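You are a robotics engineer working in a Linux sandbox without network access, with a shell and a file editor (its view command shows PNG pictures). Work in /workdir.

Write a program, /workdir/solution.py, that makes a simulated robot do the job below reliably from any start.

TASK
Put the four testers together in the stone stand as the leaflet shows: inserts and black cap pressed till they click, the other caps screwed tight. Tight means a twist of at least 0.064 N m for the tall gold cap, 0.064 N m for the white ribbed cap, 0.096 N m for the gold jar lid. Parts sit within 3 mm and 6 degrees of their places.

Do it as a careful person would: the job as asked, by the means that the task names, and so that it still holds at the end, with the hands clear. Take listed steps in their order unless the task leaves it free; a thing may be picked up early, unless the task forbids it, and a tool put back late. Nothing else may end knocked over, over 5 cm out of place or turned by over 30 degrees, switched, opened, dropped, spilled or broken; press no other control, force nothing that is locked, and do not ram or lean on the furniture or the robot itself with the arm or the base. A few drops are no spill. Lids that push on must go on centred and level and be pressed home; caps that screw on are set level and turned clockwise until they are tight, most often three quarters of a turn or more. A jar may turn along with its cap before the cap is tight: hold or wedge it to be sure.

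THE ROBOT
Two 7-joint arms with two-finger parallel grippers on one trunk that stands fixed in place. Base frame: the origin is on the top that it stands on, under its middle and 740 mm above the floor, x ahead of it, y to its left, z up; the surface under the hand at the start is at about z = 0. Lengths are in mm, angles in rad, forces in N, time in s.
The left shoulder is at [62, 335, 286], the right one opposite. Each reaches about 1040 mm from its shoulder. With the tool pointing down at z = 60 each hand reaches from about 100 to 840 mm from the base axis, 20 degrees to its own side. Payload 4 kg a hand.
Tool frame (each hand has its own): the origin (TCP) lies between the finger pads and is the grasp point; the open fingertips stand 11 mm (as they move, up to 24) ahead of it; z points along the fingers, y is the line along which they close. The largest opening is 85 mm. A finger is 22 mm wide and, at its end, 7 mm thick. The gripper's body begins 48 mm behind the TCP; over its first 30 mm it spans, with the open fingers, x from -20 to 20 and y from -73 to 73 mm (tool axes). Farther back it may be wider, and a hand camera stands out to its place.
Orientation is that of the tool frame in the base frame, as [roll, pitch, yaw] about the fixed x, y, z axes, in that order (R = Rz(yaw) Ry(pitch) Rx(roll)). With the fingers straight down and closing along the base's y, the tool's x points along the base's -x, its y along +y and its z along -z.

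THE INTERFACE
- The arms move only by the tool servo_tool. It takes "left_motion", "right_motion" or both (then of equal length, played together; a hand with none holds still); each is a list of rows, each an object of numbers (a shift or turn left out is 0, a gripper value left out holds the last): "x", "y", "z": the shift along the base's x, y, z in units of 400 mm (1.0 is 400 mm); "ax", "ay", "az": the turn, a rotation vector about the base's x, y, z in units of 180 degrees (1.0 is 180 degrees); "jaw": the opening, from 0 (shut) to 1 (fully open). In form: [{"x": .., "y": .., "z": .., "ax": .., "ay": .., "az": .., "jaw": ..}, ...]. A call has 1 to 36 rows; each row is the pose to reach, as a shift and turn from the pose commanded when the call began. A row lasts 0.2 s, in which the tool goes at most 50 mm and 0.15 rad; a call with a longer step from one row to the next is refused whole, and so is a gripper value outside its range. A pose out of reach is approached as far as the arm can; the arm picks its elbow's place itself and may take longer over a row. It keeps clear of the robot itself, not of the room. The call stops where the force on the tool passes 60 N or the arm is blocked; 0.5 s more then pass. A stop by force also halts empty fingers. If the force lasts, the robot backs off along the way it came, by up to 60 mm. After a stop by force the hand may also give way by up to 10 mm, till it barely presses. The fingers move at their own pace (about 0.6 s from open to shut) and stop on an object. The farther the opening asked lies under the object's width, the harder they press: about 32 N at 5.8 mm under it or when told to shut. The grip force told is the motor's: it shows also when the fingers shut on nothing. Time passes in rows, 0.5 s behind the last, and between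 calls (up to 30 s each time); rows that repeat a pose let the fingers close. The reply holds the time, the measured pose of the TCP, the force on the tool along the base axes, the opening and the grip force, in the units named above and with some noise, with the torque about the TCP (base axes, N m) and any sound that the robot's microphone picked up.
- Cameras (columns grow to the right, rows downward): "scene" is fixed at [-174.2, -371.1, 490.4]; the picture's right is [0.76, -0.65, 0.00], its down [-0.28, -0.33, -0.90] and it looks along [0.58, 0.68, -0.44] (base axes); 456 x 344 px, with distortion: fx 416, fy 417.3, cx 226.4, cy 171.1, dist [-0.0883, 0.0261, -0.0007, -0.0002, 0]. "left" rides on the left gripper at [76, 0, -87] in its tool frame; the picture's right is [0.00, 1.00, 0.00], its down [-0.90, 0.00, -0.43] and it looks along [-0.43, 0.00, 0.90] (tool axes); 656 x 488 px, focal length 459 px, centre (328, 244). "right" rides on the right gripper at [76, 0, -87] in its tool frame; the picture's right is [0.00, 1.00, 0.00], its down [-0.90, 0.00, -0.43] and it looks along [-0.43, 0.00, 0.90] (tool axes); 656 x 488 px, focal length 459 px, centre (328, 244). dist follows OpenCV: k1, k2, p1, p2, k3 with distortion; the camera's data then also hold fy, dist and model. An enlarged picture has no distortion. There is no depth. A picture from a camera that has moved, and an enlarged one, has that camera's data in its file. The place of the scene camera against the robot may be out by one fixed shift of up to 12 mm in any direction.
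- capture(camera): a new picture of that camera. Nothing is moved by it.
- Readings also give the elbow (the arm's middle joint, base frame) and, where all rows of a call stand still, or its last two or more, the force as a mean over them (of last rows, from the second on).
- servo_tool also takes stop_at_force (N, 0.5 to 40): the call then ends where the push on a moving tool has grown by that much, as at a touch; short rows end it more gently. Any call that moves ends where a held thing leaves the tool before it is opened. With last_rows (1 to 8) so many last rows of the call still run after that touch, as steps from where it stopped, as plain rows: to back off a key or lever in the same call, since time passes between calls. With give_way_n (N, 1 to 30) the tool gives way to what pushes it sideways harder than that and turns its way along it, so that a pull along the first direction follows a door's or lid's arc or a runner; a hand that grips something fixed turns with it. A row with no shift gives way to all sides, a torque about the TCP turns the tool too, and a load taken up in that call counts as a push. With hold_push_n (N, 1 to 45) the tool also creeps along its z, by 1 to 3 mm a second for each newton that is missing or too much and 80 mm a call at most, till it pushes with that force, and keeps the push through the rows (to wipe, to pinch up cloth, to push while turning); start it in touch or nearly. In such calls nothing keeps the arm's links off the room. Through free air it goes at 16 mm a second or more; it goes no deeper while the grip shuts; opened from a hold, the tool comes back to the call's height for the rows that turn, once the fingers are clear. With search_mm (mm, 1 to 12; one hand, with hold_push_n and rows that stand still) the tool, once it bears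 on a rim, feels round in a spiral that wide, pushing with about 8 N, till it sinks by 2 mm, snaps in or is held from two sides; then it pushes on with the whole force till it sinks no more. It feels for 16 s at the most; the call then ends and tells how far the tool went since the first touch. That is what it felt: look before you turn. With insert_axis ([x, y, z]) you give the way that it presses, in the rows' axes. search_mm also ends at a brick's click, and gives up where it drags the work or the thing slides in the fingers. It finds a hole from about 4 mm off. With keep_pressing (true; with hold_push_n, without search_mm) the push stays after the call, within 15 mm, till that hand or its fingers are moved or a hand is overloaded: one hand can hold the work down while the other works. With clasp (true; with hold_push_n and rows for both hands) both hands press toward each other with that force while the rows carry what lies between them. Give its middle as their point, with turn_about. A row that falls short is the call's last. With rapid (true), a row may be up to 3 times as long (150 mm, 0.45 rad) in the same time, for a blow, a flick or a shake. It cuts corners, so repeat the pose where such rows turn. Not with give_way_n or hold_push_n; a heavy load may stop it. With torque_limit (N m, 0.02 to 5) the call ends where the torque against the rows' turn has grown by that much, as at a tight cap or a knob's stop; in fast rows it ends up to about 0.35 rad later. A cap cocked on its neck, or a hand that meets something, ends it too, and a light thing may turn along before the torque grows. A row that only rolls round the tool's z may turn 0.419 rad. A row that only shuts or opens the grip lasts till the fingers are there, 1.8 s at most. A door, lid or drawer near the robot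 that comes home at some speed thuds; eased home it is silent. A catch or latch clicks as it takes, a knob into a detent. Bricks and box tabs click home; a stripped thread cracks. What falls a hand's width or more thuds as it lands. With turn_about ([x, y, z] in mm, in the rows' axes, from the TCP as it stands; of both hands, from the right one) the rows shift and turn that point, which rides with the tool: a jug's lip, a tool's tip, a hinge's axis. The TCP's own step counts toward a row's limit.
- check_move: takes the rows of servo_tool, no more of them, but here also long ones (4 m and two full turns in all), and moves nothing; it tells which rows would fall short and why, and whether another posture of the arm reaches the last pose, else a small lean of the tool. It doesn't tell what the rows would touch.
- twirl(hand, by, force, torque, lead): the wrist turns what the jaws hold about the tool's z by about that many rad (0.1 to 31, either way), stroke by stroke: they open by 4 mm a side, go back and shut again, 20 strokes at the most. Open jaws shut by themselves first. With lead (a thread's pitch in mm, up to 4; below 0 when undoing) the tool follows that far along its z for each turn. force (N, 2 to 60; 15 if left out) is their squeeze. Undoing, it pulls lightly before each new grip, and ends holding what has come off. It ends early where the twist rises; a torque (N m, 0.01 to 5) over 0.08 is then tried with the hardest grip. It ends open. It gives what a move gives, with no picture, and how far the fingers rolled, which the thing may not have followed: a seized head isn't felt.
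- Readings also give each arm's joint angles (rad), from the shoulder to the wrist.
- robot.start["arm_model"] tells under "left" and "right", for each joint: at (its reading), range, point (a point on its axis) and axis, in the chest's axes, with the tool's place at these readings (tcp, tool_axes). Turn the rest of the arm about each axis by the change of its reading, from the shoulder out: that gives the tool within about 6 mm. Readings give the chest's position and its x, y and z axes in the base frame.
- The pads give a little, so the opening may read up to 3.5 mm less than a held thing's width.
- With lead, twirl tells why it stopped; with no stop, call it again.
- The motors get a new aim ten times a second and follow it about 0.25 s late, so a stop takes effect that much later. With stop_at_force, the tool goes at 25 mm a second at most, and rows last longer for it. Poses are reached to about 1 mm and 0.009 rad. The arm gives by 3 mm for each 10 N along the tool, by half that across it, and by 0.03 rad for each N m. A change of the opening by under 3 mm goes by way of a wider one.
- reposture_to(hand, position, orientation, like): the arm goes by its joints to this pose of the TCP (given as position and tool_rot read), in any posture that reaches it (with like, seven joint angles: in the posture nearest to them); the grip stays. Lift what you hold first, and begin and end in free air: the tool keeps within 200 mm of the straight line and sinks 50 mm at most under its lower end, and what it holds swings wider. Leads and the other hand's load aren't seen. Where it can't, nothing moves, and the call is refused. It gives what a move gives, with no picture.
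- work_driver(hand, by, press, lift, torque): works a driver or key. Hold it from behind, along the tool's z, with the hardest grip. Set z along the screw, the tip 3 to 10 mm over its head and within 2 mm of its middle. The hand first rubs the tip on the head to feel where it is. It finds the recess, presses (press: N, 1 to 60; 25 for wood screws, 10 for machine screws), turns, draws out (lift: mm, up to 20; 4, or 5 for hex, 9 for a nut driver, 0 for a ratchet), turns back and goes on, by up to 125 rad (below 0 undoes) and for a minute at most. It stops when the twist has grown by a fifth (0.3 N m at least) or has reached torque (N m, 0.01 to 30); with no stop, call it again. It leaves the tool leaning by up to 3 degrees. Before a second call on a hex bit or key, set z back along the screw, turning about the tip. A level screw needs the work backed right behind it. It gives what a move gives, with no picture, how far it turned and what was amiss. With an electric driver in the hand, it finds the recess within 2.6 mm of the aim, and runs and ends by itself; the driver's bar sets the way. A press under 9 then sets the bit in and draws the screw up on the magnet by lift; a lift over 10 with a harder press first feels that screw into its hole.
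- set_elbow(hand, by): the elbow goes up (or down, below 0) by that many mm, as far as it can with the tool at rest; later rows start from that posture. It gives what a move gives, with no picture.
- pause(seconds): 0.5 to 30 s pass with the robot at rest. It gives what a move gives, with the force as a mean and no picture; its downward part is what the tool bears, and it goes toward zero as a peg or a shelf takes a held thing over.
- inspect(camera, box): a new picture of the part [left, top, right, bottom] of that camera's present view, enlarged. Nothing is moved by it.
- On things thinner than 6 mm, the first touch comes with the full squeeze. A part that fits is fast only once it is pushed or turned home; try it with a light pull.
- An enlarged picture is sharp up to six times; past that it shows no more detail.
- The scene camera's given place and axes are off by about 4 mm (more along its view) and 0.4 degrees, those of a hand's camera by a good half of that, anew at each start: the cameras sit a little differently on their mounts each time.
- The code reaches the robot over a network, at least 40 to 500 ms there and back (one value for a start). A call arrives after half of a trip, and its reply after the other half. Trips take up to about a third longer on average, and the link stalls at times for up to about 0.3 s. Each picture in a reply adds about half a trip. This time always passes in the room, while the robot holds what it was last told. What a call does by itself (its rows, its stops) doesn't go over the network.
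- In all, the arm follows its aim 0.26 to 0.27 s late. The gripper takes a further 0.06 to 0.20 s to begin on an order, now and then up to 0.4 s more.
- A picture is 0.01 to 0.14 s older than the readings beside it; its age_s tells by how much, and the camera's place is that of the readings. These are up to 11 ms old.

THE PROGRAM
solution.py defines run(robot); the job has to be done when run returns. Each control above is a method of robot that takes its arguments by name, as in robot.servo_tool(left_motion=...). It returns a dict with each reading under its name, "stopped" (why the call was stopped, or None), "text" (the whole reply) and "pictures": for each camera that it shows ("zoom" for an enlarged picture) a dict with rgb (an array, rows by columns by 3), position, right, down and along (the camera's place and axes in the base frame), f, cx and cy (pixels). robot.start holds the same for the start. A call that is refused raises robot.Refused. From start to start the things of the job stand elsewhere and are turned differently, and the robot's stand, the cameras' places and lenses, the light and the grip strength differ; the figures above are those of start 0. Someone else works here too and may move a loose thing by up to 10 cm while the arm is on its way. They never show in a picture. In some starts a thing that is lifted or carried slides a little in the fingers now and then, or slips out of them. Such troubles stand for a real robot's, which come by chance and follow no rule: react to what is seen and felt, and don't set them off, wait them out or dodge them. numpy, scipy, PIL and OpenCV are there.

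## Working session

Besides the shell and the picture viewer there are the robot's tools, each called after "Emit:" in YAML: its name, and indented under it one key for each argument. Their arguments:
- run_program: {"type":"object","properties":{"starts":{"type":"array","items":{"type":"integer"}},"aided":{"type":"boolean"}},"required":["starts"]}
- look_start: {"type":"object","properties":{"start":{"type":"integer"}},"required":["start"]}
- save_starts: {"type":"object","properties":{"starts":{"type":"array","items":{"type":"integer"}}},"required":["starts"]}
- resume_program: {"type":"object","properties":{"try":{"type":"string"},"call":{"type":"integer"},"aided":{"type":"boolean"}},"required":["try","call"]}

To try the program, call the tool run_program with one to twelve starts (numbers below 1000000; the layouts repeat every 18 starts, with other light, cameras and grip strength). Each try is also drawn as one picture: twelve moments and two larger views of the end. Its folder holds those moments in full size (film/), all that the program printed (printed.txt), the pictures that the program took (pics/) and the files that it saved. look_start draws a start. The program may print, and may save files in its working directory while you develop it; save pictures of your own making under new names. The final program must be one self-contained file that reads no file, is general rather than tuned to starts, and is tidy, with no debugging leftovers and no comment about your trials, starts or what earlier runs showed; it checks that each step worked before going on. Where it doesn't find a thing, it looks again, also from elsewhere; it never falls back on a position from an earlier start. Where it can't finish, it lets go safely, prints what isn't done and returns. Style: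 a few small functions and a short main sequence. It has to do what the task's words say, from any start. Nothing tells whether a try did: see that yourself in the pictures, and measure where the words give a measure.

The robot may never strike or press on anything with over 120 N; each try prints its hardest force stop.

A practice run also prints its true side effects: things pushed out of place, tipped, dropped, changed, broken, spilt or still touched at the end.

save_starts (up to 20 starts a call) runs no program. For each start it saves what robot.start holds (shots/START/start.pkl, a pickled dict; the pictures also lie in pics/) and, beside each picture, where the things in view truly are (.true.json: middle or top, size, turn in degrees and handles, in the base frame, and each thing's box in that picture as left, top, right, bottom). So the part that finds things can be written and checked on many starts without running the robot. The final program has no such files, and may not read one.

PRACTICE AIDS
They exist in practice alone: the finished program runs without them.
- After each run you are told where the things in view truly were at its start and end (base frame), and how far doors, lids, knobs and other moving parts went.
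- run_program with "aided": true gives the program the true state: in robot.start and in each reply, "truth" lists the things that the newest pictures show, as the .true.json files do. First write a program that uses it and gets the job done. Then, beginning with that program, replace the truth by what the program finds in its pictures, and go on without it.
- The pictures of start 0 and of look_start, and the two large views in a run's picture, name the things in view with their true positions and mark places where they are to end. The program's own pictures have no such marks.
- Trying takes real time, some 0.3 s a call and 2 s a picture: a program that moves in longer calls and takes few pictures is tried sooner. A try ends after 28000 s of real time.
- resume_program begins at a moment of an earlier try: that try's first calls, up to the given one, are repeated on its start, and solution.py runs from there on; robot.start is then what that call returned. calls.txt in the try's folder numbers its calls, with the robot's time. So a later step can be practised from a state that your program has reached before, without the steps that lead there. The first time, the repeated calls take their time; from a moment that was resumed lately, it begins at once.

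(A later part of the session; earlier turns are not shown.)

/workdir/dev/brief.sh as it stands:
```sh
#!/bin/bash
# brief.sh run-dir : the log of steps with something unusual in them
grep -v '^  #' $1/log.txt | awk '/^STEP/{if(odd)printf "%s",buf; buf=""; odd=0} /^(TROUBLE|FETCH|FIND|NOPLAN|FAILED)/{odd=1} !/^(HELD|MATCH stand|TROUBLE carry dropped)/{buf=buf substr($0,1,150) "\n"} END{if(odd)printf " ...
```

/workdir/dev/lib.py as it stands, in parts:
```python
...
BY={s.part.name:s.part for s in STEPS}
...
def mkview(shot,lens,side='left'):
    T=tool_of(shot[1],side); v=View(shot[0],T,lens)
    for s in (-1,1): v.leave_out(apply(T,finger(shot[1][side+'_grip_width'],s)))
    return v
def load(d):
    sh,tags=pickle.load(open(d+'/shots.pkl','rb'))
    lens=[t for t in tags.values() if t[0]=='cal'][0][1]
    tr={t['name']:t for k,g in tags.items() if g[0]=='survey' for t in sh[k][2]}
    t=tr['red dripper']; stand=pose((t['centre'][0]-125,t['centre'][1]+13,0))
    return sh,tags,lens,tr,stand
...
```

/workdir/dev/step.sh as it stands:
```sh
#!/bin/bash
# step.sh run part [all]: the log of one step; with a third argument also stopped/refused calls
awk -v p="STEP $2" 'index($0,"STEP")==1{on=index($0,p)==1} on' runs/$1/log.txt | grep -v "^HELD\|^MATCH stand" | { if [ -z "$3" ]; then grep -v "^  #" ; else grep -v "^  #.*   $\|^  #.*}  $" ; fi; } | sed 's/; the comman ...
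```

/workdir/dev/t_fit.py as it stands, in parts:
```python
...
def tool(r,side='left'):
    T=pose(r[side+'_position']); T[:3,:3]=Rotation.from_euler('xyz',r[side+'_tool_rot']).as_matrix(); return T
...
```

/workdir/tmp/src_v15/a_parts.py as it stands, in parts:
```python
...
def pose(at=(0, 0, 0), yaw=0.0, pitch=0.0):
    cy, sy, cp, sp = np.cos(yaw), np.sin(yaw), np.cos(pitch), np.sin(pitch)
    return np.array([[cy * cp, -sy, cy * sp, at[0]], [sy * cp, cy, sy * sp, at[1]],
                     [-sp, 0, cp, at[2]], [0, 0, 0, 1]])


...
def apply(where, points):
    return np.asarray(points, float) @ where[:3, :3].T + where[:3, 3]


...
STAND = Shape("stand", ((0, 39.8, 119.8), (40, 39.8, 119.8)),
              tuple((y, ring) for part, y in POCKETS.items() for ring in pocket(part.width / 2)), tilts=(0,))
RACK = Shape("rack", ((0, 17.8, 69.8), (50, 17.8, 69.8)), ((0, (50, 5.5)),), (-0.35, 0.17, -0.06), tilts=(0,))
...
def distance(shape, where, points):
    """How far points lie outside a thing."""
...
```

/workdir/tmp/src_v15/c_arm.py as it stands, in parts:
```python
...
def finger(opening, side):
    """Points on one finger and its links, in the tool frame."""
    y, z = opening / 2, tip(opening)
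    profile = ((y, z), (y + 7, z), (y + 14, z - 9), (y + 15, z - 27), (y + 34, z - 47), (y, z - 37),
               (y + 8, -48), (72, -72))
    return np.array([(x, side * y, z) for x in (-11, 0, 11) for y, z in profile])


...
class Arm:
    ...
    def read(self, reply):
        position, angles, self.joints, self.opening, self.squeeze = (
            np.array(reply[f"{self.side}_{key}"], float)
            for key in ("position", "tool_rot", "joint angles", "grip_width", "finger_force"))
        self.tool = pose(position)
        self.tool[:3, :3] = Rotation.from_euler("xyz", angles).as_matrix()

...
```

```bash
cd /workdir; for s in 73 76; do echo "=========== $s"; bash dev/brief.sh runs/026_start$s | grep -v "^SIGHT" | cut -c1-125 | head -95; done; bash dev/step.sh 026_start71 "oil" x | grep -B2 "met something" | head -12
```

```text
=========== 73
STEP oil bottle 146.5
CARRY oil bottle left [275.9 106.2  49.5] tilt=0 slopes 8 8
MATCH oil bottle 0.75 [450.1 244.2  25.5] tilt=0 ([450.0, 245.0, 26.0], -17.0, 0, [0.0, 51.0])
DROP oil bottle [467.65 220.74 170.01]
FIND oil bottle
MATCH oil bottle 0.56 [490.7 304.2  15. ] tilt=90 ([491.0, 305.0, 15.0], -145.0, 90, [0.0, 30.0])
EXAMINE oil bottle [492.4 304.3  15. ] tilt=90 True
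CARRY oil bottle left [150. -60.  15.] tilt=90 slopes 5 5
MATCH oil bottle 0.42 [491.5 305.3  15. ] tilt=90 ([491.0, 305.0, 15.0], -145.0, 90, [0.0, 30.0])
TROUBLE look_at it isn't where it should be
FIND oil bottle
MATCH oil bottle 0.45 [492.1 304.6  15. ] tilt=90 ([491.0, 305.0, 15.0], -145.0, 90, [0.0, 30.0])
EXAMINE oil bottle [492.8 304.6  15. ] tilt=90 True
CARRY oil bottle left [150. -60.  15.] tilt=90 slopes 5 5
MATCH oil bottle 0.41 [490.8 304.9  15. ] tilt=90 ([491.0, 305.0, 15.0], -145.0, 90, [0.0, 30.0])
TROUBLE look_at it isn't where it should be
FIND oil bottle
MATCH oil bottle 0.50 [491.8 304.6  15. ] tilt=90 ([491.0, 305.0, 15.0], -145.0, 90, [0.0, 30.0])
EXAMINE oil bottle [492.2 305.1  15. ] tilt=90 True
CARRY oil bottle left [150. -60.  15.] tilt=90 slopes 5 5
MATCH oil bottle 0.47 [491.3 304.8  15. ] tilt=90 ([491.0, 305.0, 15.0], -145.0, 90, [0.0, 30.0])
MATCH oil bottle 0.56 [149.9 -58.4  15. ] tilt=90 ([150.0, -60.0, 15.0], -90.0, 90, [0.0, 30.0])
CARRY oil bottle left [275.9 106.2  49.5] tilt=0 slopes 55 35
MATCH oil bottle 0.65 [150.5 -59.5  15. ] tilt=90 ([150.0, -60.0, 15.0], -90.0, 90, [0.0, 30.0])
LIKE 0.55
MATCH oil bottle 0.61 [275.9 107.   49.5] tilt=0 ([276.0, 106.0, 50.0], 0.0, 0, [24.0, 75.0])
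DONE oil bottle False 0.0
STEP spray bottle 423.3
CARRY spray bottle left [275.8 162.2  57.3] tilt=0 slopes 8 8
MATCH spray bottle 0.71 [347.4 296.5  33.3] tilt=0 ([348.0, 296.0, 34.0], -121.0, 0, [0.0, 67.0])
DROP spray bottle [389.78 318.89  92.38]
FIND spray bottle
MATCH spray bottle 0.52 [428.7 322.9  13. ] tilt=90 ([428.0, 322.0, 13.0], -69.0, 90, [0.0, 26.0])
EXAMINE spray bottle [429.8 320.9  13. ] tilt=90 True
CARRY spray bottle left [150. -60.  13.] tilt=90 slopes 5 5
MATCH spray bottle 0.61 [428.6 321.9  13. ] tilt=90 ([428.0, 322.0, 13.0], -69.0, 90, [0.0, 26.0])
MATCH spray bottle 0.65 [150.9 -60.1  13. ] tilt=90 ([150.0, -60.0, 13.0], -90.0, 90, [0.0, 26.0])
CARRY spray bottle left [275.8 162.2  57.3] tilt=0 slopes 45 45
MATCH spray bottle 0.61 [150.3 -59.7  13. ] tilt=90 ([150.0, -60.0, 13.0], -90.0, 90, [0.0, 26.0])
LIKE 0.46
MATCH spray bottle 0.51 [274.9 162.1  57.3] tilt=0 ([276.0, 162.0, 58.0], 90.0, 0, [24.0, 91.0])
DONE spray bottle False 0.0
STEP spray pump 704.0
CARRY spray pump left [275.8 162.2  73.8] tilt=0 slopes 56 35
MATCH spray pump 0.67 [ 79.4 131.    9.6] tilt=90 ([80.0, 131.0, 10.0], 72.0, 90, [0.0, 20.0])
DROP spray pump [ 72.03 137.6   68.64]
FIND spray pump
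MATCH spray pump 0.69 [199.8 124.3   9.6] tilt=90 ([200.0, 124.0, 9.0], 86.0, 90, [-2.0, 21.0])
EXAMINE spray pump [199.2 124.7   9.6] tilt=90 True
FETCH spray pump
MATCH spray pump 0.75 [199.9 124.1   9.6] tilt=90 ([200.0, 124.0, 9.0], 86.0, 90, [-2.0, 21.0])
PUTBACK spray pump
TROUBLE fetch_out no grasp fits it as it lies
FIND spray pump
MATCH spray pump 0.60 [461.2 311.9   9.6] tilt=90 ([461.0, 312.0, 9.0], 31.0, 90, [-2.0, 21.0])
EXAMINE spray pump [462.3 312.8   9.6] tilt=90 True
CARRY spray pump left [150.  -60.    9.6] tilt=90 slopes 5 5
MATCH spray pump 0.80 [461.5 311.8   9.6] tilt=90 ([461.0, 312.0, 9.0], 31.0, 90, [-2.0, 21.0])
TROUBLE close_in the fingers met something
FIND spray pump
MATCH spray pump 0.66 [461.4 311.5   9.6] tilt=90 ([461.0, 312.0, 9.0], 31.0, 90, [-2.0, 21.0])
EXAMINE spray pump [462.  310.4   9.6] tilt=90 True
CARRY spray pump left [150.  -60.    9.6] tilt=90 slopes 5 5
MATCH spray pump 0.78 [461.3 312.1   9.6] tilt=90 ([461.0, 312.0, 9.0], 31.0, 90, [-2.0, 21.0])
TROUBLE close_in the fingers met something
FIND spray pump
MATCH spray pump 0.63 [461.2 311.9   9.6] tilt=90 ([461.0, 312.0, 9.0], 31.0, 90, [-2.0, 21.0])
EXAMINE spray pump [462.1 309.4   9.6] tilt=90 True
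CARRY spray pump left [470.  320.    9.6] tilt=90 slopes 5 5
MATCH spray pump 0.81 [461.5 312.4   9.6] tilt=90 ([461.0, 312.0, 9.0], 31.0, 90, [-2.0, 21.0])
TROUBLE close_in the fingers met something
FIND spray pump
MATCH spray pump 0.61 [461.4 312.1   9.6] tilt=90 ([461.0, 312.0, 9.0], 31.0, 90, [-2.0, 21.0])
EXAMINE spray pump [462.5 312.4   9.6] tilt=90 True
CARRY spray pump left [150.  -60.    9.6] tilt=90 slopes 5 5
MATCH spray pump 0.81 [461.5 311.9   9.6] tilt=90 ([461.0, 312.0, 9.0], 31.0, 90, [-2.0, 21.0])
TROUBLE close_in the fingers met something
FIND spray pump
MATCH spray pump 0.64 [461.4 312.1   9.6] tilt=90 ([461.0, 312.0, 9.0], 31.0, 90, [-2.0, 21.0])
EXAMINE spray pump [461.9 310.4   9.6] tilt=90 True
CARRY spray pump left [470.  320.    9.6] tilt=90 slopes 5 5
MATCH spray pump 0.81 [461.9 312.3   9.6] tilt=90 ([461.0, 312.0, 9.0], 31.0, 90, [-2.0, 21.0])
TROUBLE close_in the fingers met something
FAILED spray pump the fingers met something
STEP roller ball 1178.0
CARRY roller ball left [275.6 218.2  91.7] tilt=0 slopes 0 0
MATCH roller ball 0.78 [400.8 213.2  53.6] tilt=0 ([401.0, 213.0, 54.0], -90.0, 0, [43.0, 64.0])
DROP roller ball [425.75 192.8  114.19]
FIND roller ball
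MATCH roller ball 0.39 [393.6 294.8  10.6] tilt=180 ([392.0, 296.0, 8.0], 126.0, 180, [-3.0, 18.0])
EXAMINE roller ball [392.5 295.1  10.6] tilt=180 True
CARRY roller ball left [450.  340.    7.1] tilt=96 slopes 45 39
MATCH roller ball 0.66 [392.9 295.2  10.6] tilt=180 ([392.0, 296.0, 8.0], 126.0, 180, [-3.0, 18.0])
TROUBLE close_in the fingers met something
FIND roller ball
=========== 76
STEP red dripper 284.5
CARRY red dripper left [275.9 156.1  79.1] tilt=0 slopes 0 0
MATCH red dripper 0.82 [400.8 167.1  53.2] tilt=0 ([401.0, 167.0, 53.0], -90.0, 0, [43.0, 63.0])
DROP red dripper [408.64 145.19 115.34]
FIND red dripper
MATCH red dripper 0.63 [337.  134.9  10.2] tilt=180 ([337.0, 135.0, 10.0], -83.0, 180, [0.0, 20.0])
EXAMINE red dripper [336.6 134.9  10.2] tilt=180 True
CARRY red dripper left [370.  -60.    7.1] tilt=100 slopes 45 35
MATCH red dripper 0.84 [336.8 135.4  10.2] tilt=180 ([337.0, 135.0, 10.0], -83.0, 180, [0.0, 20.0])
TROUBLE close_in the fingers met something
FIND red dripper
MATCH red dripper 0.60 [336.3 135.4  10.1] tilt=180 ([337.0, 135.0, 10.0], -83.0, 180, [0.0, 20.0])
EXAMINE red dripper [336.7 135.2  10.1] tilt=180 True
CARRY red dripper left [370.  -60.    7.1] tilt=100 slopes 45 35
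MATCH red dripper 0.82 [336.7 135.5  10.1] tilt=180 ([337.0, 135.0, 10.0], -83.0, 180, [0.0, 20.0])
TROUBLE close_in the fingers met something
FIND red dripper
MATCH red dripper 0.60 [336.4 135.6  10.1] tilt=180 ([337.0, 135.0, 10.0], -83.0, 180, [0.0, 20.0])
EXAMINE red dripper [336.2 135.4  10.2] tilt=180 True
CARRY red dripper left [370.  -60.    7.1] tilt=100 slopes 45 35
MATCH red dripper -0.04 [329.5 128.4  10.1] tilt=180 ([337.0, 135.0, 10.0], -83.0, 180, [0.0, 20.0])
TROUBLE look_at it isn't where it should be
FIND red dripper
MATCH red dripper 0.65 [336.8 135.1  10.1] tilt=180 ([337.0, 135.0, 10.0], -83.0, 180, [0.0, 20.0])
EXAMINE red dripper [337.6 134.6  10.1] tilt=180 True
CARRY red dripper left [370.  -60.    7.1] tilt=100 slopes 45 35
MATCH red dripper -0.03 [329.8 127.7  10.1] tilt=180 ([337.0, 135.0, 10.0], -83.0, 180, [0.0, 20.0])
TROUBLE look_at it isn't where it should be
FIND red dripper
MATCH red dripper 0.59 [336.5 135.   10.2] tilt=180 ([337.0, 135.0, 10.0], -83.0, 180, [0.0, 20.0])
EXAMINE red dripper [336.8 135.   10.1] tilt=180 True
CARRY red dripper left [370.  -60.    7.1] tilt=100 slopes 45 35
MATCH red dripper 0.83 [337.  135.5  10.2] tilt=180 ([337.0, 135.0, 10.0], -83.0, 180, [0.0, 20.0])
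TROUBLE close_in the fingers met something
FIND red dripper
MATCH red dripper 0.63 [336.7 134.8  10.2] tilt=180 ([337.0, 135.0, 10.0], -83.0, 180, [0.0, 20.0])
EXAMINE red dripper [336.8 135.4  10.1] tilt=180 True
CARRY red dripper left [370.  -60.    7.1] tilt=100 slopes 45 35
MATCH red dripper 0.04 [331.  127.7  10.1] tilt=180 ([337.0, 135.0, 10.0], -83.0, 180, [0.0, 20.0])
TROUBLE look_at it isn't where it should be
FIND red dripper
MATCH red dripper 0.60 [336.5 135.3  10.1] tilt=180 ([337.0, 135.0, 10.0], -83.0, 180, [0.0, 20.0])
EXAMINE red dripper [336.9 135.2  10.1] tilt=180 True
CARRY red dripper left [370.  -60.    7.1] tilt=100 slopes 45 35
MATCH red dripper 0.84 [336.9 135.6  10.1] tilt=180 ([337.0, 135.0, 10.0], -83.0, 180, [0.0, 20.0])
TROUBLE close_in the fingers met something
FIND red dripper
MATCH red dripper 0.59 [336.4 135.1  10.1] tilt=180 ([337.0, 135.0, 10.0], -83.0, 180, [0.0, 20.0])
EXAMINE red dripper [336.7 134.9  10.2] tilt=180 True
CARRY red dripper left [370.  -60.    7.1] tilt=100 slopes 45 35
MATCH red dripper -0.03 [329.6 128.   10.1] tilt=180 ([337.0, 135.0, 10.0], -83.0, 180, [0.0, 20.0])
TROUBLE look_at it isn't where it should be
FIND red dripper
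MATCH red dripper 0.55 [336.4 134.5  10.2] tilt=180 ([337.0, 135.0, 10.0], -83.0, 180, [0.0, 20.0])
EXAMINE red dripper [337.2 134.4  10.1] tilt=180 True
CARRY red dripper left [370.  -60.    7.1] tilt=100 slopes 45 35
MATCH red dripper 0.81 [336.8 135.3  10.2] tilt=180 ([337.0, 135.0, 10.0], -83.0, 180, [0.0, 20.0])
TROUBLE close_in the fingers met something
FAILED red dripper the fingers met something
STEP spray pump 1108.5
CARRY spray pump left [450.  380.    9.6] tilt=90 slopes 16 5
MATCH spray pump 0.75 [161.6 165.9   9.6] tilt=90 ([162.0, 166.0, 10.0], 89.0, 90, [0.0, 20.0])
DROP spray pump [116.5  133.77  69.57]
FIND spray pump
MATCH spray pump 0.60 [110.4 103.3   9.6] tilt=90 ([111.0, 103.0, 9.0], 104.0, 90, [-2.0, 21.0])
EXAMINE spray pump [110.7 103.5   9.6] tilt=90 True
CARRY spray pump left [450.  380.    9.6] tilt=90 slopes 16 5
MATCH spray pump 0.75 [110.5 103.4   9.6] tilt=90 ([111.0, 103.0, 9.0], 104.0, 90, [-2.0, 21.0])
MATCH spray pump 0.76 [449.6 379.    9.6] tilt=90 ([449.0, 379.0, 9.0], 0.0, 90, [-2.0, 21.0])
CARRY spray pump left [275.8 212.1  73.8] tilt=0 slopes 35 55
MATCH spray pump 0.75 [449.7 378.8   9.6] tilt=90 ([449.0, 379.0, 9.0], 0.0, 90, [-2.0, 21.0])
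TROUBLE carry the arm didn't get to its place (stopped (left hand): the held thing left the tool; the commanded pose is now t
FIND spray pump
MATCH spray pump 0.14 [382.9 272.5  59.6] tilt=90 ([338.0, 255.0, 9.0], 149.0, 90, [-2.0, 21.0])
EXAMINE spray pump [382.9 284.4  59.6] tilt=90 False
MATCH spray pump 0.16 [390.5 247.3  59.6] tilt=90 ([338.0, 255.0, 9.0], 149.0, 90, [-2.0, 21.0])
EXAMINE spray pump [382.2 264.7  59.6] tilt=90 False
MATCH spray pump 0.60 [338.4 254.5   9.6] tilt=90 ([338.0, 255.0, 9.0], 149.0, 90, [-2.0, 21.0])
EXAMINE spray pump [338.1 253.7   9.6] tilt=90 True
FETCH spray pump
MATCH spray pump 0.81 [338.3 254.4   9.6] tilt=90 ([338.0, 255.0, 9.0], 149.0, 90, [-2.0, 21.0])
PUTBACK spray pump
TROUBLE fetch_out no grasp fits it as it lies
FIND spray pump
MATCH spray pump 0.69 [442.9 379.4   9.6] tilt=90 ([443.0, 380.0, 9.0], -17.0, 90, [-2.0, 21.0])
EXAMINE spray pump [442.8 379.6   9.6] tilt=90 True
CARRY spray pump left [450.  380.    9.6] tilt=90 slopes 5 5
MATCH spray pump 0.75 [443.5 379.9   9.6] tilt=90 ([443.0, 380.0, 9.0], -17.0, 90, [-2.0, 21.0])
MATCH spray pump 0.75 [450.5 380.6   9.6] tilt=90 ([450.0, 380.0, 9.0], 0.0, 90, [-2.0, 21.0])
CARRY spray pump left [263.7 214.2  73.8] tilt=0 slopes 35 55
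MATCH spray pump 0.75 [450.4 380.3   9.6] tilt=90 ([450.0, 380.0, 9.0], 0.0, 90, [-2.0, 21.0])
LIKE 0.45
MATCH spray pump 0.72 [265.2 214.   73.8] tilt=0 ([265.0, 214.0, 74.0], -101.0, 0, [39.0, 110.0])
MATCH spray pump 0.69 [264.9 214.   73.8] tilt=0 ([265.0, 214.0, 74.0], -101.0, 0, [39.0, 110.0])
DONE spray pump True 0.0
MATCH oil bottle 0.50 [465.7 405.1 15. ] tilt=90 ([465.0, 406.0, 15.0], 167.0, 90, [0.0, 30.0])
 #255 l servo_ 19 t=640.2 p=[459.1, 374.3, 49.6] F=[0.4, -0.2, 0.2] Tz=0.02 yaw=1.347 w=40.0 g=0.1 {'stop_at_force': 5} stopped in row 16 (left hand): FORCE 
TROUBLE close_in the fingers met something
--
MATCH oil bottle 0.50 [465.7 405.2 15. ] tilt=90 None
 #281 l servo_ 19 t=707.6 p=[459.0, 375.2, 48.1] F=[-1.9, -0.8, 0.5] Tz=0.02 yaw=1.346 w=39.6 g=0.0 {'stop_at_force': 5} stopped in row 16 (left hand): FORCE 
TROUBLE close_in the fingers met something
--
MATCH oil bottle 0.50 [465.6 405.3 15. ] tilt=90 ([465.0, 406.0, 15.0], 167.0, 90, [0.0, 30.0])
 #307 l servo_ 19 t=776.9 p=[459.1, 375.2, 47.5] F=[-0.2, 0.0, -1.1] Tz=-0.01 yaw=1.351 w=40.0 g=0.1 {'stop_at_force': 5} stopped in row 16 (left hand): FORCE 
TROUBLE close_in the fingers met something
```

```bash
cd /workdir; export OMP_NUM_THREADS=1; cat dev/lib.py; cat > tmp/e10.py <<'EOF'
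exec(open('/workdir/dev/t_ref.py').read().split("if __name__")[0])
import re
for d in ('runs/026_start71','runs/026_start73','runs/026_start76','runs/026_start72'):
    L=open(d+'/log.txt').read().split('\n')
    sh,tags=pickle.load(open(d+'/shots.pkl','rb'))
    for i,l in enumerate(L):
        if l.startswith('TROUBLE close_in the fingers met'):
            m=re.search(r'#(\d+) .*p=(\[.*?\]) F=(\[.*?\]).* w=([\d.]+).*row (\d+)',L[i-1]); k=int(m[1]); p=eval(m[2]); w=float(m[4])
            t=tags[k-1]; v=mkview(sh[k-1],t[3],t[4]); T=v.tool.copy(); T[:3,3]=p
            th={**BY,'stand':STAND,'rack':RACK}
            out=[]
            for side in (-1,1):
                f=finger(w,side); 
                dense=np.vstack([np.linspace(a,b,12) for a in f for b in f])
                for n,W in t[5].items():
                    dd=distance(th[n],W,apply(T@pose((0,0,2)),dense)); ds=distance(th[n],W,apply(T@pose((0,0,2)),f))
                    if dd.min()<6: out.append((n,round(dd.min(),1),round(ds.min(),1),dense[dd.argmin()].round()))
            print(d[-2:],k,t[1],p,'row',m[5],'slope',round(np.degrees(np.arccos(-T[2,2]))),'low',apply(T,finger(w,1))[:,2].min().round(1),out)
EOF
python tmp/e10.py
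```

```text
import sys,glob,pickle,time,os
exec(''.join(open(f).read() for f in sorted(glob.glob('/workdir/src/[a-z]_*.py'))))
os.chdir('/workdir/tmp'); exec(open('/workdir/dev/hook.py').read()); os.chdir('/workdir')
BY={s.part.name:s.part for s in STEPS}
def tool_of(r,side):
    T=pose(r[side+'_position']); T[:3,:3]=Rotation.from_euler('xyz',r[side+'_tool_rot']).as_matrix(); return T
def mkview(shot,lens,side='left'):
    T=tool_of(shot[1],side); v=View(shot[0],T,lens)
    for s in (-1,1): v.leave_out(apply(T,finger(shot[1][side+'_grip_width'],s)))
    return v
def load(d):
    sh,tags=pickle.load(open(d+'/shots.pkl','rb'))
    lens=[t for t in tags.values() if t[0]=='cal'][0][1]
    tr={t['name']:t for k,g in tags.items() if g[0]=='survey' for t in sh[k][2]}
    t=tr['red dripper']; stand=pose((t['centre'][0]-125,t['centre'][1]+13,0))
    return sh,tags,lens,tr,stand
def rgb(c): return (255*((np.exp(c)-15).clip(0,255)/255.)**.8).astype(np.uint8)[...,::-1]
RUNS=sorted(glob.glob('runs/01[12]_start*'))
71 255 oil bottle [459.1, 374.3, 49.6] row 16 slope 35 low 24.6 [('oil bottle', np.float64(4.6), np.float64(5.7), array([  3., -20.,  23.])), ('oil bottle', np.float64(6.0), np.float64(6.8), array([ 3., 20., 23.]))]
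71 281 oil bottle [459.0, 375.2, 48.1] row 16 slope 35 low 23.1 [('oil bottle', np.float64(4.2), np.float64(5.2), array([  4., -20.,  23.])), ('oil bottle', np.float64(5.4), np.float64(6.2), array([ 4., 20., 23.]))]
71 307 oil bottle [459.1, 375.2, 47.5] row 16 slope 35 low 22.6 [('oil bottle', np.float64(4.2), np.float64(5.2), array([  4., -20.,  23.])), ('oil bottle', np.float64(5.8), np.float64(6.5), array([ 4., 20., 23.]))]
71 844 red dripper [474.0, 168.6, 64.1] row 14 slope 3 low 39.3 []
71 870 red dripper [474.0, 168.9, 64.4] row 14 slope 3 low 39.7 []
71 896 red dripper [473.3, 168.6, 64.5] row 14 slope 3 low 39.8 []
71 922 red dripper [466.9, 162.4, 63.2] row 14 slope 7 low 37.9 []
73 405 spray pump [450.7, 329.4, 55.1] row 16 slope 5 low 30.5 []
73 431 spray pump [451.9, 329.3, 55.2] row 15 slope 5 low 30.5 []
73 457 spray pump [456.1, 321.5, 54.8] row 16 slope 5 low 30.1 []
73 484 spray pump [451.4, 329.6, 55.5] row 16 slope 5 low 30.9 []
73 510 spray pump [456.3, 322.1, 54.9] row 15 slope 5 low 30.2 []
73 549 roller ball [407.5, 270.6, 43.7] row 18 slope 45 low 18.8 [('rack', np.float64(0.0), np.float64(4.3), array([-11., -39., -22.]))]
73 575 roller ball [406.6, 271.9, 43.9] row 16 slope 45 low 19.0 [('rack', np.float64(0.1), np.float64(5.3), array([-11., -39., -22.]))]
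73 601 roller ball [406.3, 270.4, 43.8] row 16 slope 45 low 18.9 [('rack', np.float64(0.1), np.float64(5.5), array([-11., -39., -22.]))]
73 627 roller ball [406.4, 270.4, 43.9] row 16 slope 45 low 19.0 [('rack', np.float64(0.0), np.float64(5.3), array([-11., -39., -22.]))]
73 653 roller ball [408.3, 271.0, 44.0] row 16 slope 45 low 19.1 [('rack', np.float64(0.0), np.float64(3.6), array([-11., -39., -21.]))]
73 847 black cap [480.1, 328.6, 41.0] row 18 slope 5 low 16.8 [('black cap', np.float64(4.8), np.float64(5.0), array([ -8., -17.,  23.])), ('black cap', np.float64(5.2), np.float64(5.3), array([-8., 17., 23.]))]
73 873 black cap [479.9, 299.5, 30.7] row 19 slope 35 low 5.3 [('black cap', np.float64(4.1), np.float64(4.3), array([  4., -17.,  23.])), ('black cap', np.float64(5.5), np.float64(5.7), array([ 0., 17., 20.]))]
73 899 black cap [480.9, 301.0, 29.8] row 19 slope 35 low 4.4 [('black cap', np.float64(6.0), np.float64(6.2), array([  6., -17.,  23.])), ('black cap', np.float64(3.6), np.float64(3.9), array([ 1., 17., 20.]))]
76 189 red dripper [382.2, 147.8, 61.5] row 12 slope 45 low 36.7 [('rack', np.float64(0.3), np.float64(4.4), array([-11.,  12.,   4.]))]
76 215 red dripper [382.5, 147.2, 61.8] row 11 slope 45 low 36.9 [('rack', np.float64(0.0), np.float64(4.6), array([-11.,  12.,   4.]))]
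76 293 red dripper [368.1, 143.6, 47.5] row 15 slope 45 low 22.6 [('rack', np.float64(0.8), np.float64(2.8), array([-11.,  12., -16.]))]
76 345 red dripper [368.0, 143.1, 47.5] row 15 slope 45 low 22.7 [('rack', np.float64(1.0), np.float64(3.0), array([-11.,  12., -16.]))]
76 397 red dripper [367.7, 143.1, 47.1] row 15 slope 45 low 22.2 [('rack', np.float64(1.3), np.float64(3.3), array([-11.,  12., -16.]))]
76 673 gold jar lid [207.1, -84.0, 42.2] row 19 slope 8 low 20.1 [('gold jar lid', np.float64(3.9), np.float64(3.9), array([  1., -26.,  21.]))]
```

```bash
cd /workdir; grep -h -B1 "^TROUBLE look_at" runs/0{18,19,20,24,26}*/log.txt | grep MATCH | cut -c1-120; echo; bash dev/step.sh 026_start76 "gold jar" | cut -c1-150; bash dev/step.sh 026_start73 "black" | grep -v SIGHT | cut -c1-150 | head -30
```

```text
MATCH roller ball 0.29 [475.1 117.5   7.1] tilt=96 ([472.0, 119.0, 7.0], -10.0, 96, [-4.0, 17.0])
MATCH red dripper 0.05 [477.5 127.2   7.1] tilt=100 ([463.0, 160.0, 8.0], -69.0, 67, [-5.0, 21.0])
MATCH white ribbed cap 0.01 [498.7 344.6  13.5] tilt=0 ([448.0, 280.0, 14.0], 81.0, 0, [0.0, 27.0])
MATCH oil bottle 0.42 [491.5 305.3  15. ] tilt=90 ([491.0, 305.0, 15.0], -145.0, 90, [0.0, 30.0])
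MATCH oil bottle 0.41 [490.8 304.9  15. ] tilt=90 ([491.0, 305.0, 15.0], -145.0, 90, [0.0, 30.0])
MATCH black cap 0.02 [196.2 155.   15.5] tilt=0 ([469.0, 341.0, 16.0], 46.0, 0, [0.0, 31.0])
MATCH black cap 0.42 [477.5 319.3  12.5] tilt=90 ([480.0, 319.0, 13.0], -2.0, 90, [-5.0, 30.0])
MATCH black cap 0.39 [275.3 160.5  97.3] tilt=0 ([276.0, 163.0, 96.0], -120.0, 0, [81.0, 112.0])
MATCH red dripper -0.04 [329.5 128.4  10.1] tilt=180 ([337.0, 135.0, 10.0], -83.0, 180, [0.0, 20.0])
MATCH red dripper -0.03 [329.8 127.7  10.1] tilt=180 ([337.0, 135.0, 10.0], -83.0, 180, [0.0, 20.0])
MATCH red dripper 0.04 [331.  127.7  10.1] tilt=180 ([337.0, 135.0, 10.0], -83.0, 180, [0.0, 20.0])
MATCH red dripper -0.03 [329.6 128.   10.1] tilt=180 ([337.0, 135.0, 10.0], -83.0, 180, [0.0, 20.0])

STEP gold jar lid 1620.7
CARRY gold jar lid left [271.7 102.5 66.2] tilt=0 slopes 0 0
MATCH gold jar lid 0.90 [244.2 -28.2 10.5] tilt=0 ([244.0, -28.0, 11.0], -60.0, 0, [0.0, 21.0])
DROP gold jar lid [235.53 -35.34 70.44]
TROUBLE carry dropped
FIND gold jar lid
SIGHT gold jar lid 0.78 [211.3 -82.9 10.5] tilt=0 | 0.70 [210.9 -82.6 10.5] tilt=180 | 0.33 [213.3 -71.2 10.5] tilt=0
MATCH gold jar lid 0.56 [210.5 -81.9 10.5] tilt=0 ([211.0, -82.0, 11.0], 1.0, 180, [0.0, 21.0])
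EXAMINE gold jar lid [211.3 -82.9 10.5] tilt=0 True
CARRY gold jar lid left [271.7 102.5 66.2] tilt=0 slopes 8 8
MATCH gold jar lid 0.61 [210.3 -82.7 10.5] tilt=0 ([211.0, -82.0, 11.0], 1.0, 180, [0.0, 21.0])
TROUBLE close_in the fingers met something
FIND gold jar lid
SIGHT gold jar lid 0.84 [ 214.8 -131.8 10.5] tilt=0 | 0.72 [ 214.2 -133. 10.5] tilt=180 | 0.33 [ 212.8 -120.4 10.5] tilt=180
MATCH gold jar lid 0.64 [ 214.3 -132.9 10.5] tilt=180 ([215.0, -133.0, 11.0], 0.0, 180, [0.0, 21.0])
EXAMINE gold jar lid [ 214.8 -131.8 10.5] tilt=0 True
CARRY gold jar lid right [150. -60. 20.8] tilt=90 slopes 45 47
MATCH gold jar lid 0.60 [ 216.3 -137. 10.5] tilt=180 ([215.0, -133.0, 11.0], 0.0, 180, [0.0, 21.0])
MATCH gold jar lid 0.75 [150.8 -57.7 20.8] tilt=90 ([150.0, -60.0, 20.0], 180.0, 90, [-5.0, 46.0])
CARRY gold jar lid left [450. 380. 20.8] tilt=90 slopes 5 5
TROUBLE close_in reposture_to was refused: it found no way there; nothing moved
FIND gold jar lid
TROUBLE overhead reposture_to was refused: it found no way there; nothing moved
FAILED gold jar lid reposture_to was refused: it found no way there; nothing moved
STEP black cap 1859.2
CARRY black cap left [275.8 162.2 97.3] tilt=0 slopes 16 16
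MATCH black cap 0.02 [196.2 155. 15.5] tilt=0 ([469.0, 341.0, 16.0], 46.0, 0, [0.0, 31.0])
TROUBLE look_at it isn't where it should be
FIND black cap
MATCH black cap 0.62 [468.7 340.5 15.5] tilt=0 ([469.0, 341.0, 16.0], 46.0, 0, [0.0, 31.0])
EXAMINE black cap [469.4 339.2 15.5] tilt=0 True
CARRY black cap left [275.8 162.2 97.3] tilt=0 slopes 0 0
MATCH black cap 0.90 [469.6 340.6 15.5] tilt=0 ([469.0, 341.0, 16.0], 46.0, 0, [0.0, 31.0])
DROP black cap [386.81 263.81 171.9 ]
TROUBLE carry dropped
FIND black cap
MATCH black cap 0.56 [471.8 243.1 12.5] tilt=90 ([471.0, 243.0, 13.0], 73.0, 90, [-4.0, 29.0])
EXAMINE black cap [470.1 242.6 12.5] tilt=90 True
CARRY black cap left [470. 320. 12.5] tilt=90 slopes 16 5
MATCH black cap 0.64 [471.8 243.3 12.5] tilt=90 ([471.0, 243.0, 13.0], 73.0, 90, [-4.0, 29.0])
MATCH black cap 0.42 [477.5 319.3 12.5] tilt=90 ([480.0, 319.0, 13.0], -2.0, 90, [-5.0, 30.0])
TROUBLE look_at it isn't where it should be
FIND black cap
MATCH black cap 0.72 [480. 319.5 12.5] tilt=90 ([480.0, 319.0, 13.0], -2.0, 90, [-5.0, 30.0])
EXAMINE black cap [481.3 319.7 12.5] tilt=90 True
CARRY black cap left [150. -60. 12.5] tilt=90 slopes 5 5
MATCH black cap 0.80 [480. 319.8 12.5] tilt=90 ([480.0, 319.0, 13.0], -2.0, 90, [-5.0, 30.0])
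TROUBLE close_in the fingers met something
FIND black cap
MATCH black cap 0.61 [479.9 318.6 12.5] tilt=90 ([480.0, 319.0, 13.0], -2.0, 90, [-5.0, 30.0])
EXAMINE black cap [479.9 318.5 12.5] tilt=90 True
CARRY black cap left [275.8 162.2 97.3] tilt=0 slopes 35 55
MATCH black cap 0.63 [480.2 318.4 12.5] tilt=90 ([480.0, 319.0, 13.0], -2.0, 90, [-5.0, 30.0])
TROUBLE close_in the fingers met something
```

```bash
cd /workdir; awk '/^STEP gold jar/{on=1} on' runs/026_start76/log.txt | grep -A14 "MATCH gold jar lid 0.75" | cut -c1-330; grep -n "fall short\|fell short\|out of reach" runs/0*/log.txt | head -5 | cut -c1-300; tail -n 30 runs/026_start76/calls.txt | cut -c1-200 | head -5
```

```text
MATCH gold jar lid 0.75 [150.8 -57.7  20.8] tilt=90 ([150.0, -60.0, 20.0], 180.0, 90, [-5.0, 46.0])
CARRY gold jar lid left [450.  380.   20.8] tilt=90 slopes 5 5
  #715 r servo_ 7 t=1860.4 p=[170.9, 20.7, 270.0] F=[1.4, 0.1, 0.9] Tz=0.01 yaw=-1.319 w=51.5 g=0.0   {'right hand out of reach, approached as far as the arm can': 'row 6 (row 6: joint 6 at its end (1 is at the shoulder); short by 25.0 mm and 0.0 rad)'}
  #716 reposture_to REFUSED it found no way there; nothing moved {'position': [317.656, -130.254, 396.933], 'orientation': [2.902, -0.495, -1.959], 'like': [0.676, 0.422, 0.0, 1.176, 0.02, 2.09, -2.691]} [-0.492, -0.222, 0.04, 1.527, 0.01, 1.838, 2.478]
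  #717 reposture_to REFUSED it found no way there; nothing moved {'position': [259.326, -43.145, 365.678], 'orientation': [2.843, -0.623, -1.643], 'like': [0.982, 0.583, 0.0, 1.088, 0.024, 2.152, -2.715]} [-0.492, -0.222, 0.04, 1.527, 0.01, 1.838, 2.478]
  #718 reposture_to REFUSED it found no way there; nothing moved {'position': [218.013, -7.094, 348.354], 'orientation': [2.812, -0.687, -1.481], 'like': [1.135, 0.663, 0.0, 1.045, 0.027, 2.184, -2.727]} [-0.492, -0.222, 0.04, 1.527, 0.01, 1.838, 2.478]
  #719 reposture_to REFUSED it found no way there; nothing moved {'position': [194.732, 8.339, 339.301], 'orientation': [2.796, -0.719, -1.398], 'like': [1.211, 0.703, 0.0, 1.023, 0.028, 2.2, -2.733]} [-0.492, -0.222, 0.04, 1.527, 0.01, 1.838, 2.478]
TROUBLE close_in reposture_to was refused: it found no way there; nothing moved
  #720 l servo_ 1 t=1862.2 p=[239.7, 439.6, 469.1] F=[-0.1, 0.3, 0.7] Tz=0.0 yaw=-1.944 w=51.7 g=0.1   
  #721 r servo_ 1 t=1863.1 p=[170.9, 20.8, 269.5] F=[-0.6, -0.3, 1.2] Tz=0.01 yaw=-1.319 w=51.5 g=0.0   
FIND gold jar lid
  #722 r servo_ 1 t=1864.2 p=[170.9, 20.8, 269.5] F=[-0.2, 0.5, -0.8] Tz=0.01 yaw=-1.319 w=51.5 g=0.0   
  #723 reposture_to REFUSED it found no way there; nothing moved {'position': [317.656, -130.254, 396.933], 'orientation': [2.902, -0.495, -1.959], 'like': [0.676, 0.422, 0.0, 1.176, 0.02, 2.09, -2.691]} [-0.494, -0.222, 0.04, 1.527, 0.01, 1.838, 2.478]
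  #724 reposture_to REFUSED it found no way there; nothing moved {'position': [259.326, -43.145, 365.678], 'orientation': [2.843, -0.623, -1.643], 'like': [0.982, 0.583, 0.0, 1.088, 0.024, 2.152, -2.715]} [-0.494, -0.222, 0.04, 1.527, 0.01, 1.838, 2.478]
  #725 reposture_to REFUSED it found no way there; nothing moved {'position': [218.013, -7.094, 348.354], 'orientation': [2.812, -0.687, -1.481], 'like': [1.135, 0.663, 0.0, 1.045, 0.027, 2.184, -2.727]} [-0.494, -0.222, 0.04, 1.527, 0.01, 1.838, 2.478]
runs/011_start20/log.txt:178:TROUBLE spray pump the hand didn't get to its place (out of reach)
runs/011_start20/log.txt:181:again the hand didn't get to its place (out of reach)
runs/011_start21/log.txt:226:TROUBLE spray pump the hand didn't get to its place (out of reach)
runs/011_start21/log.txt:354:TROUBLE black cap the hand didn't get to its place (out of reach)
runs/011_start29/log.txt:362:TROUBLE black cap the hand didn't get to its place (out of reach)
702 1809.6 s servo_tool
703 1809.8 s inspect
704 1814.9 s servo_tool
705 1816.6 s servo_tool
706 1816.8 s inspect
```

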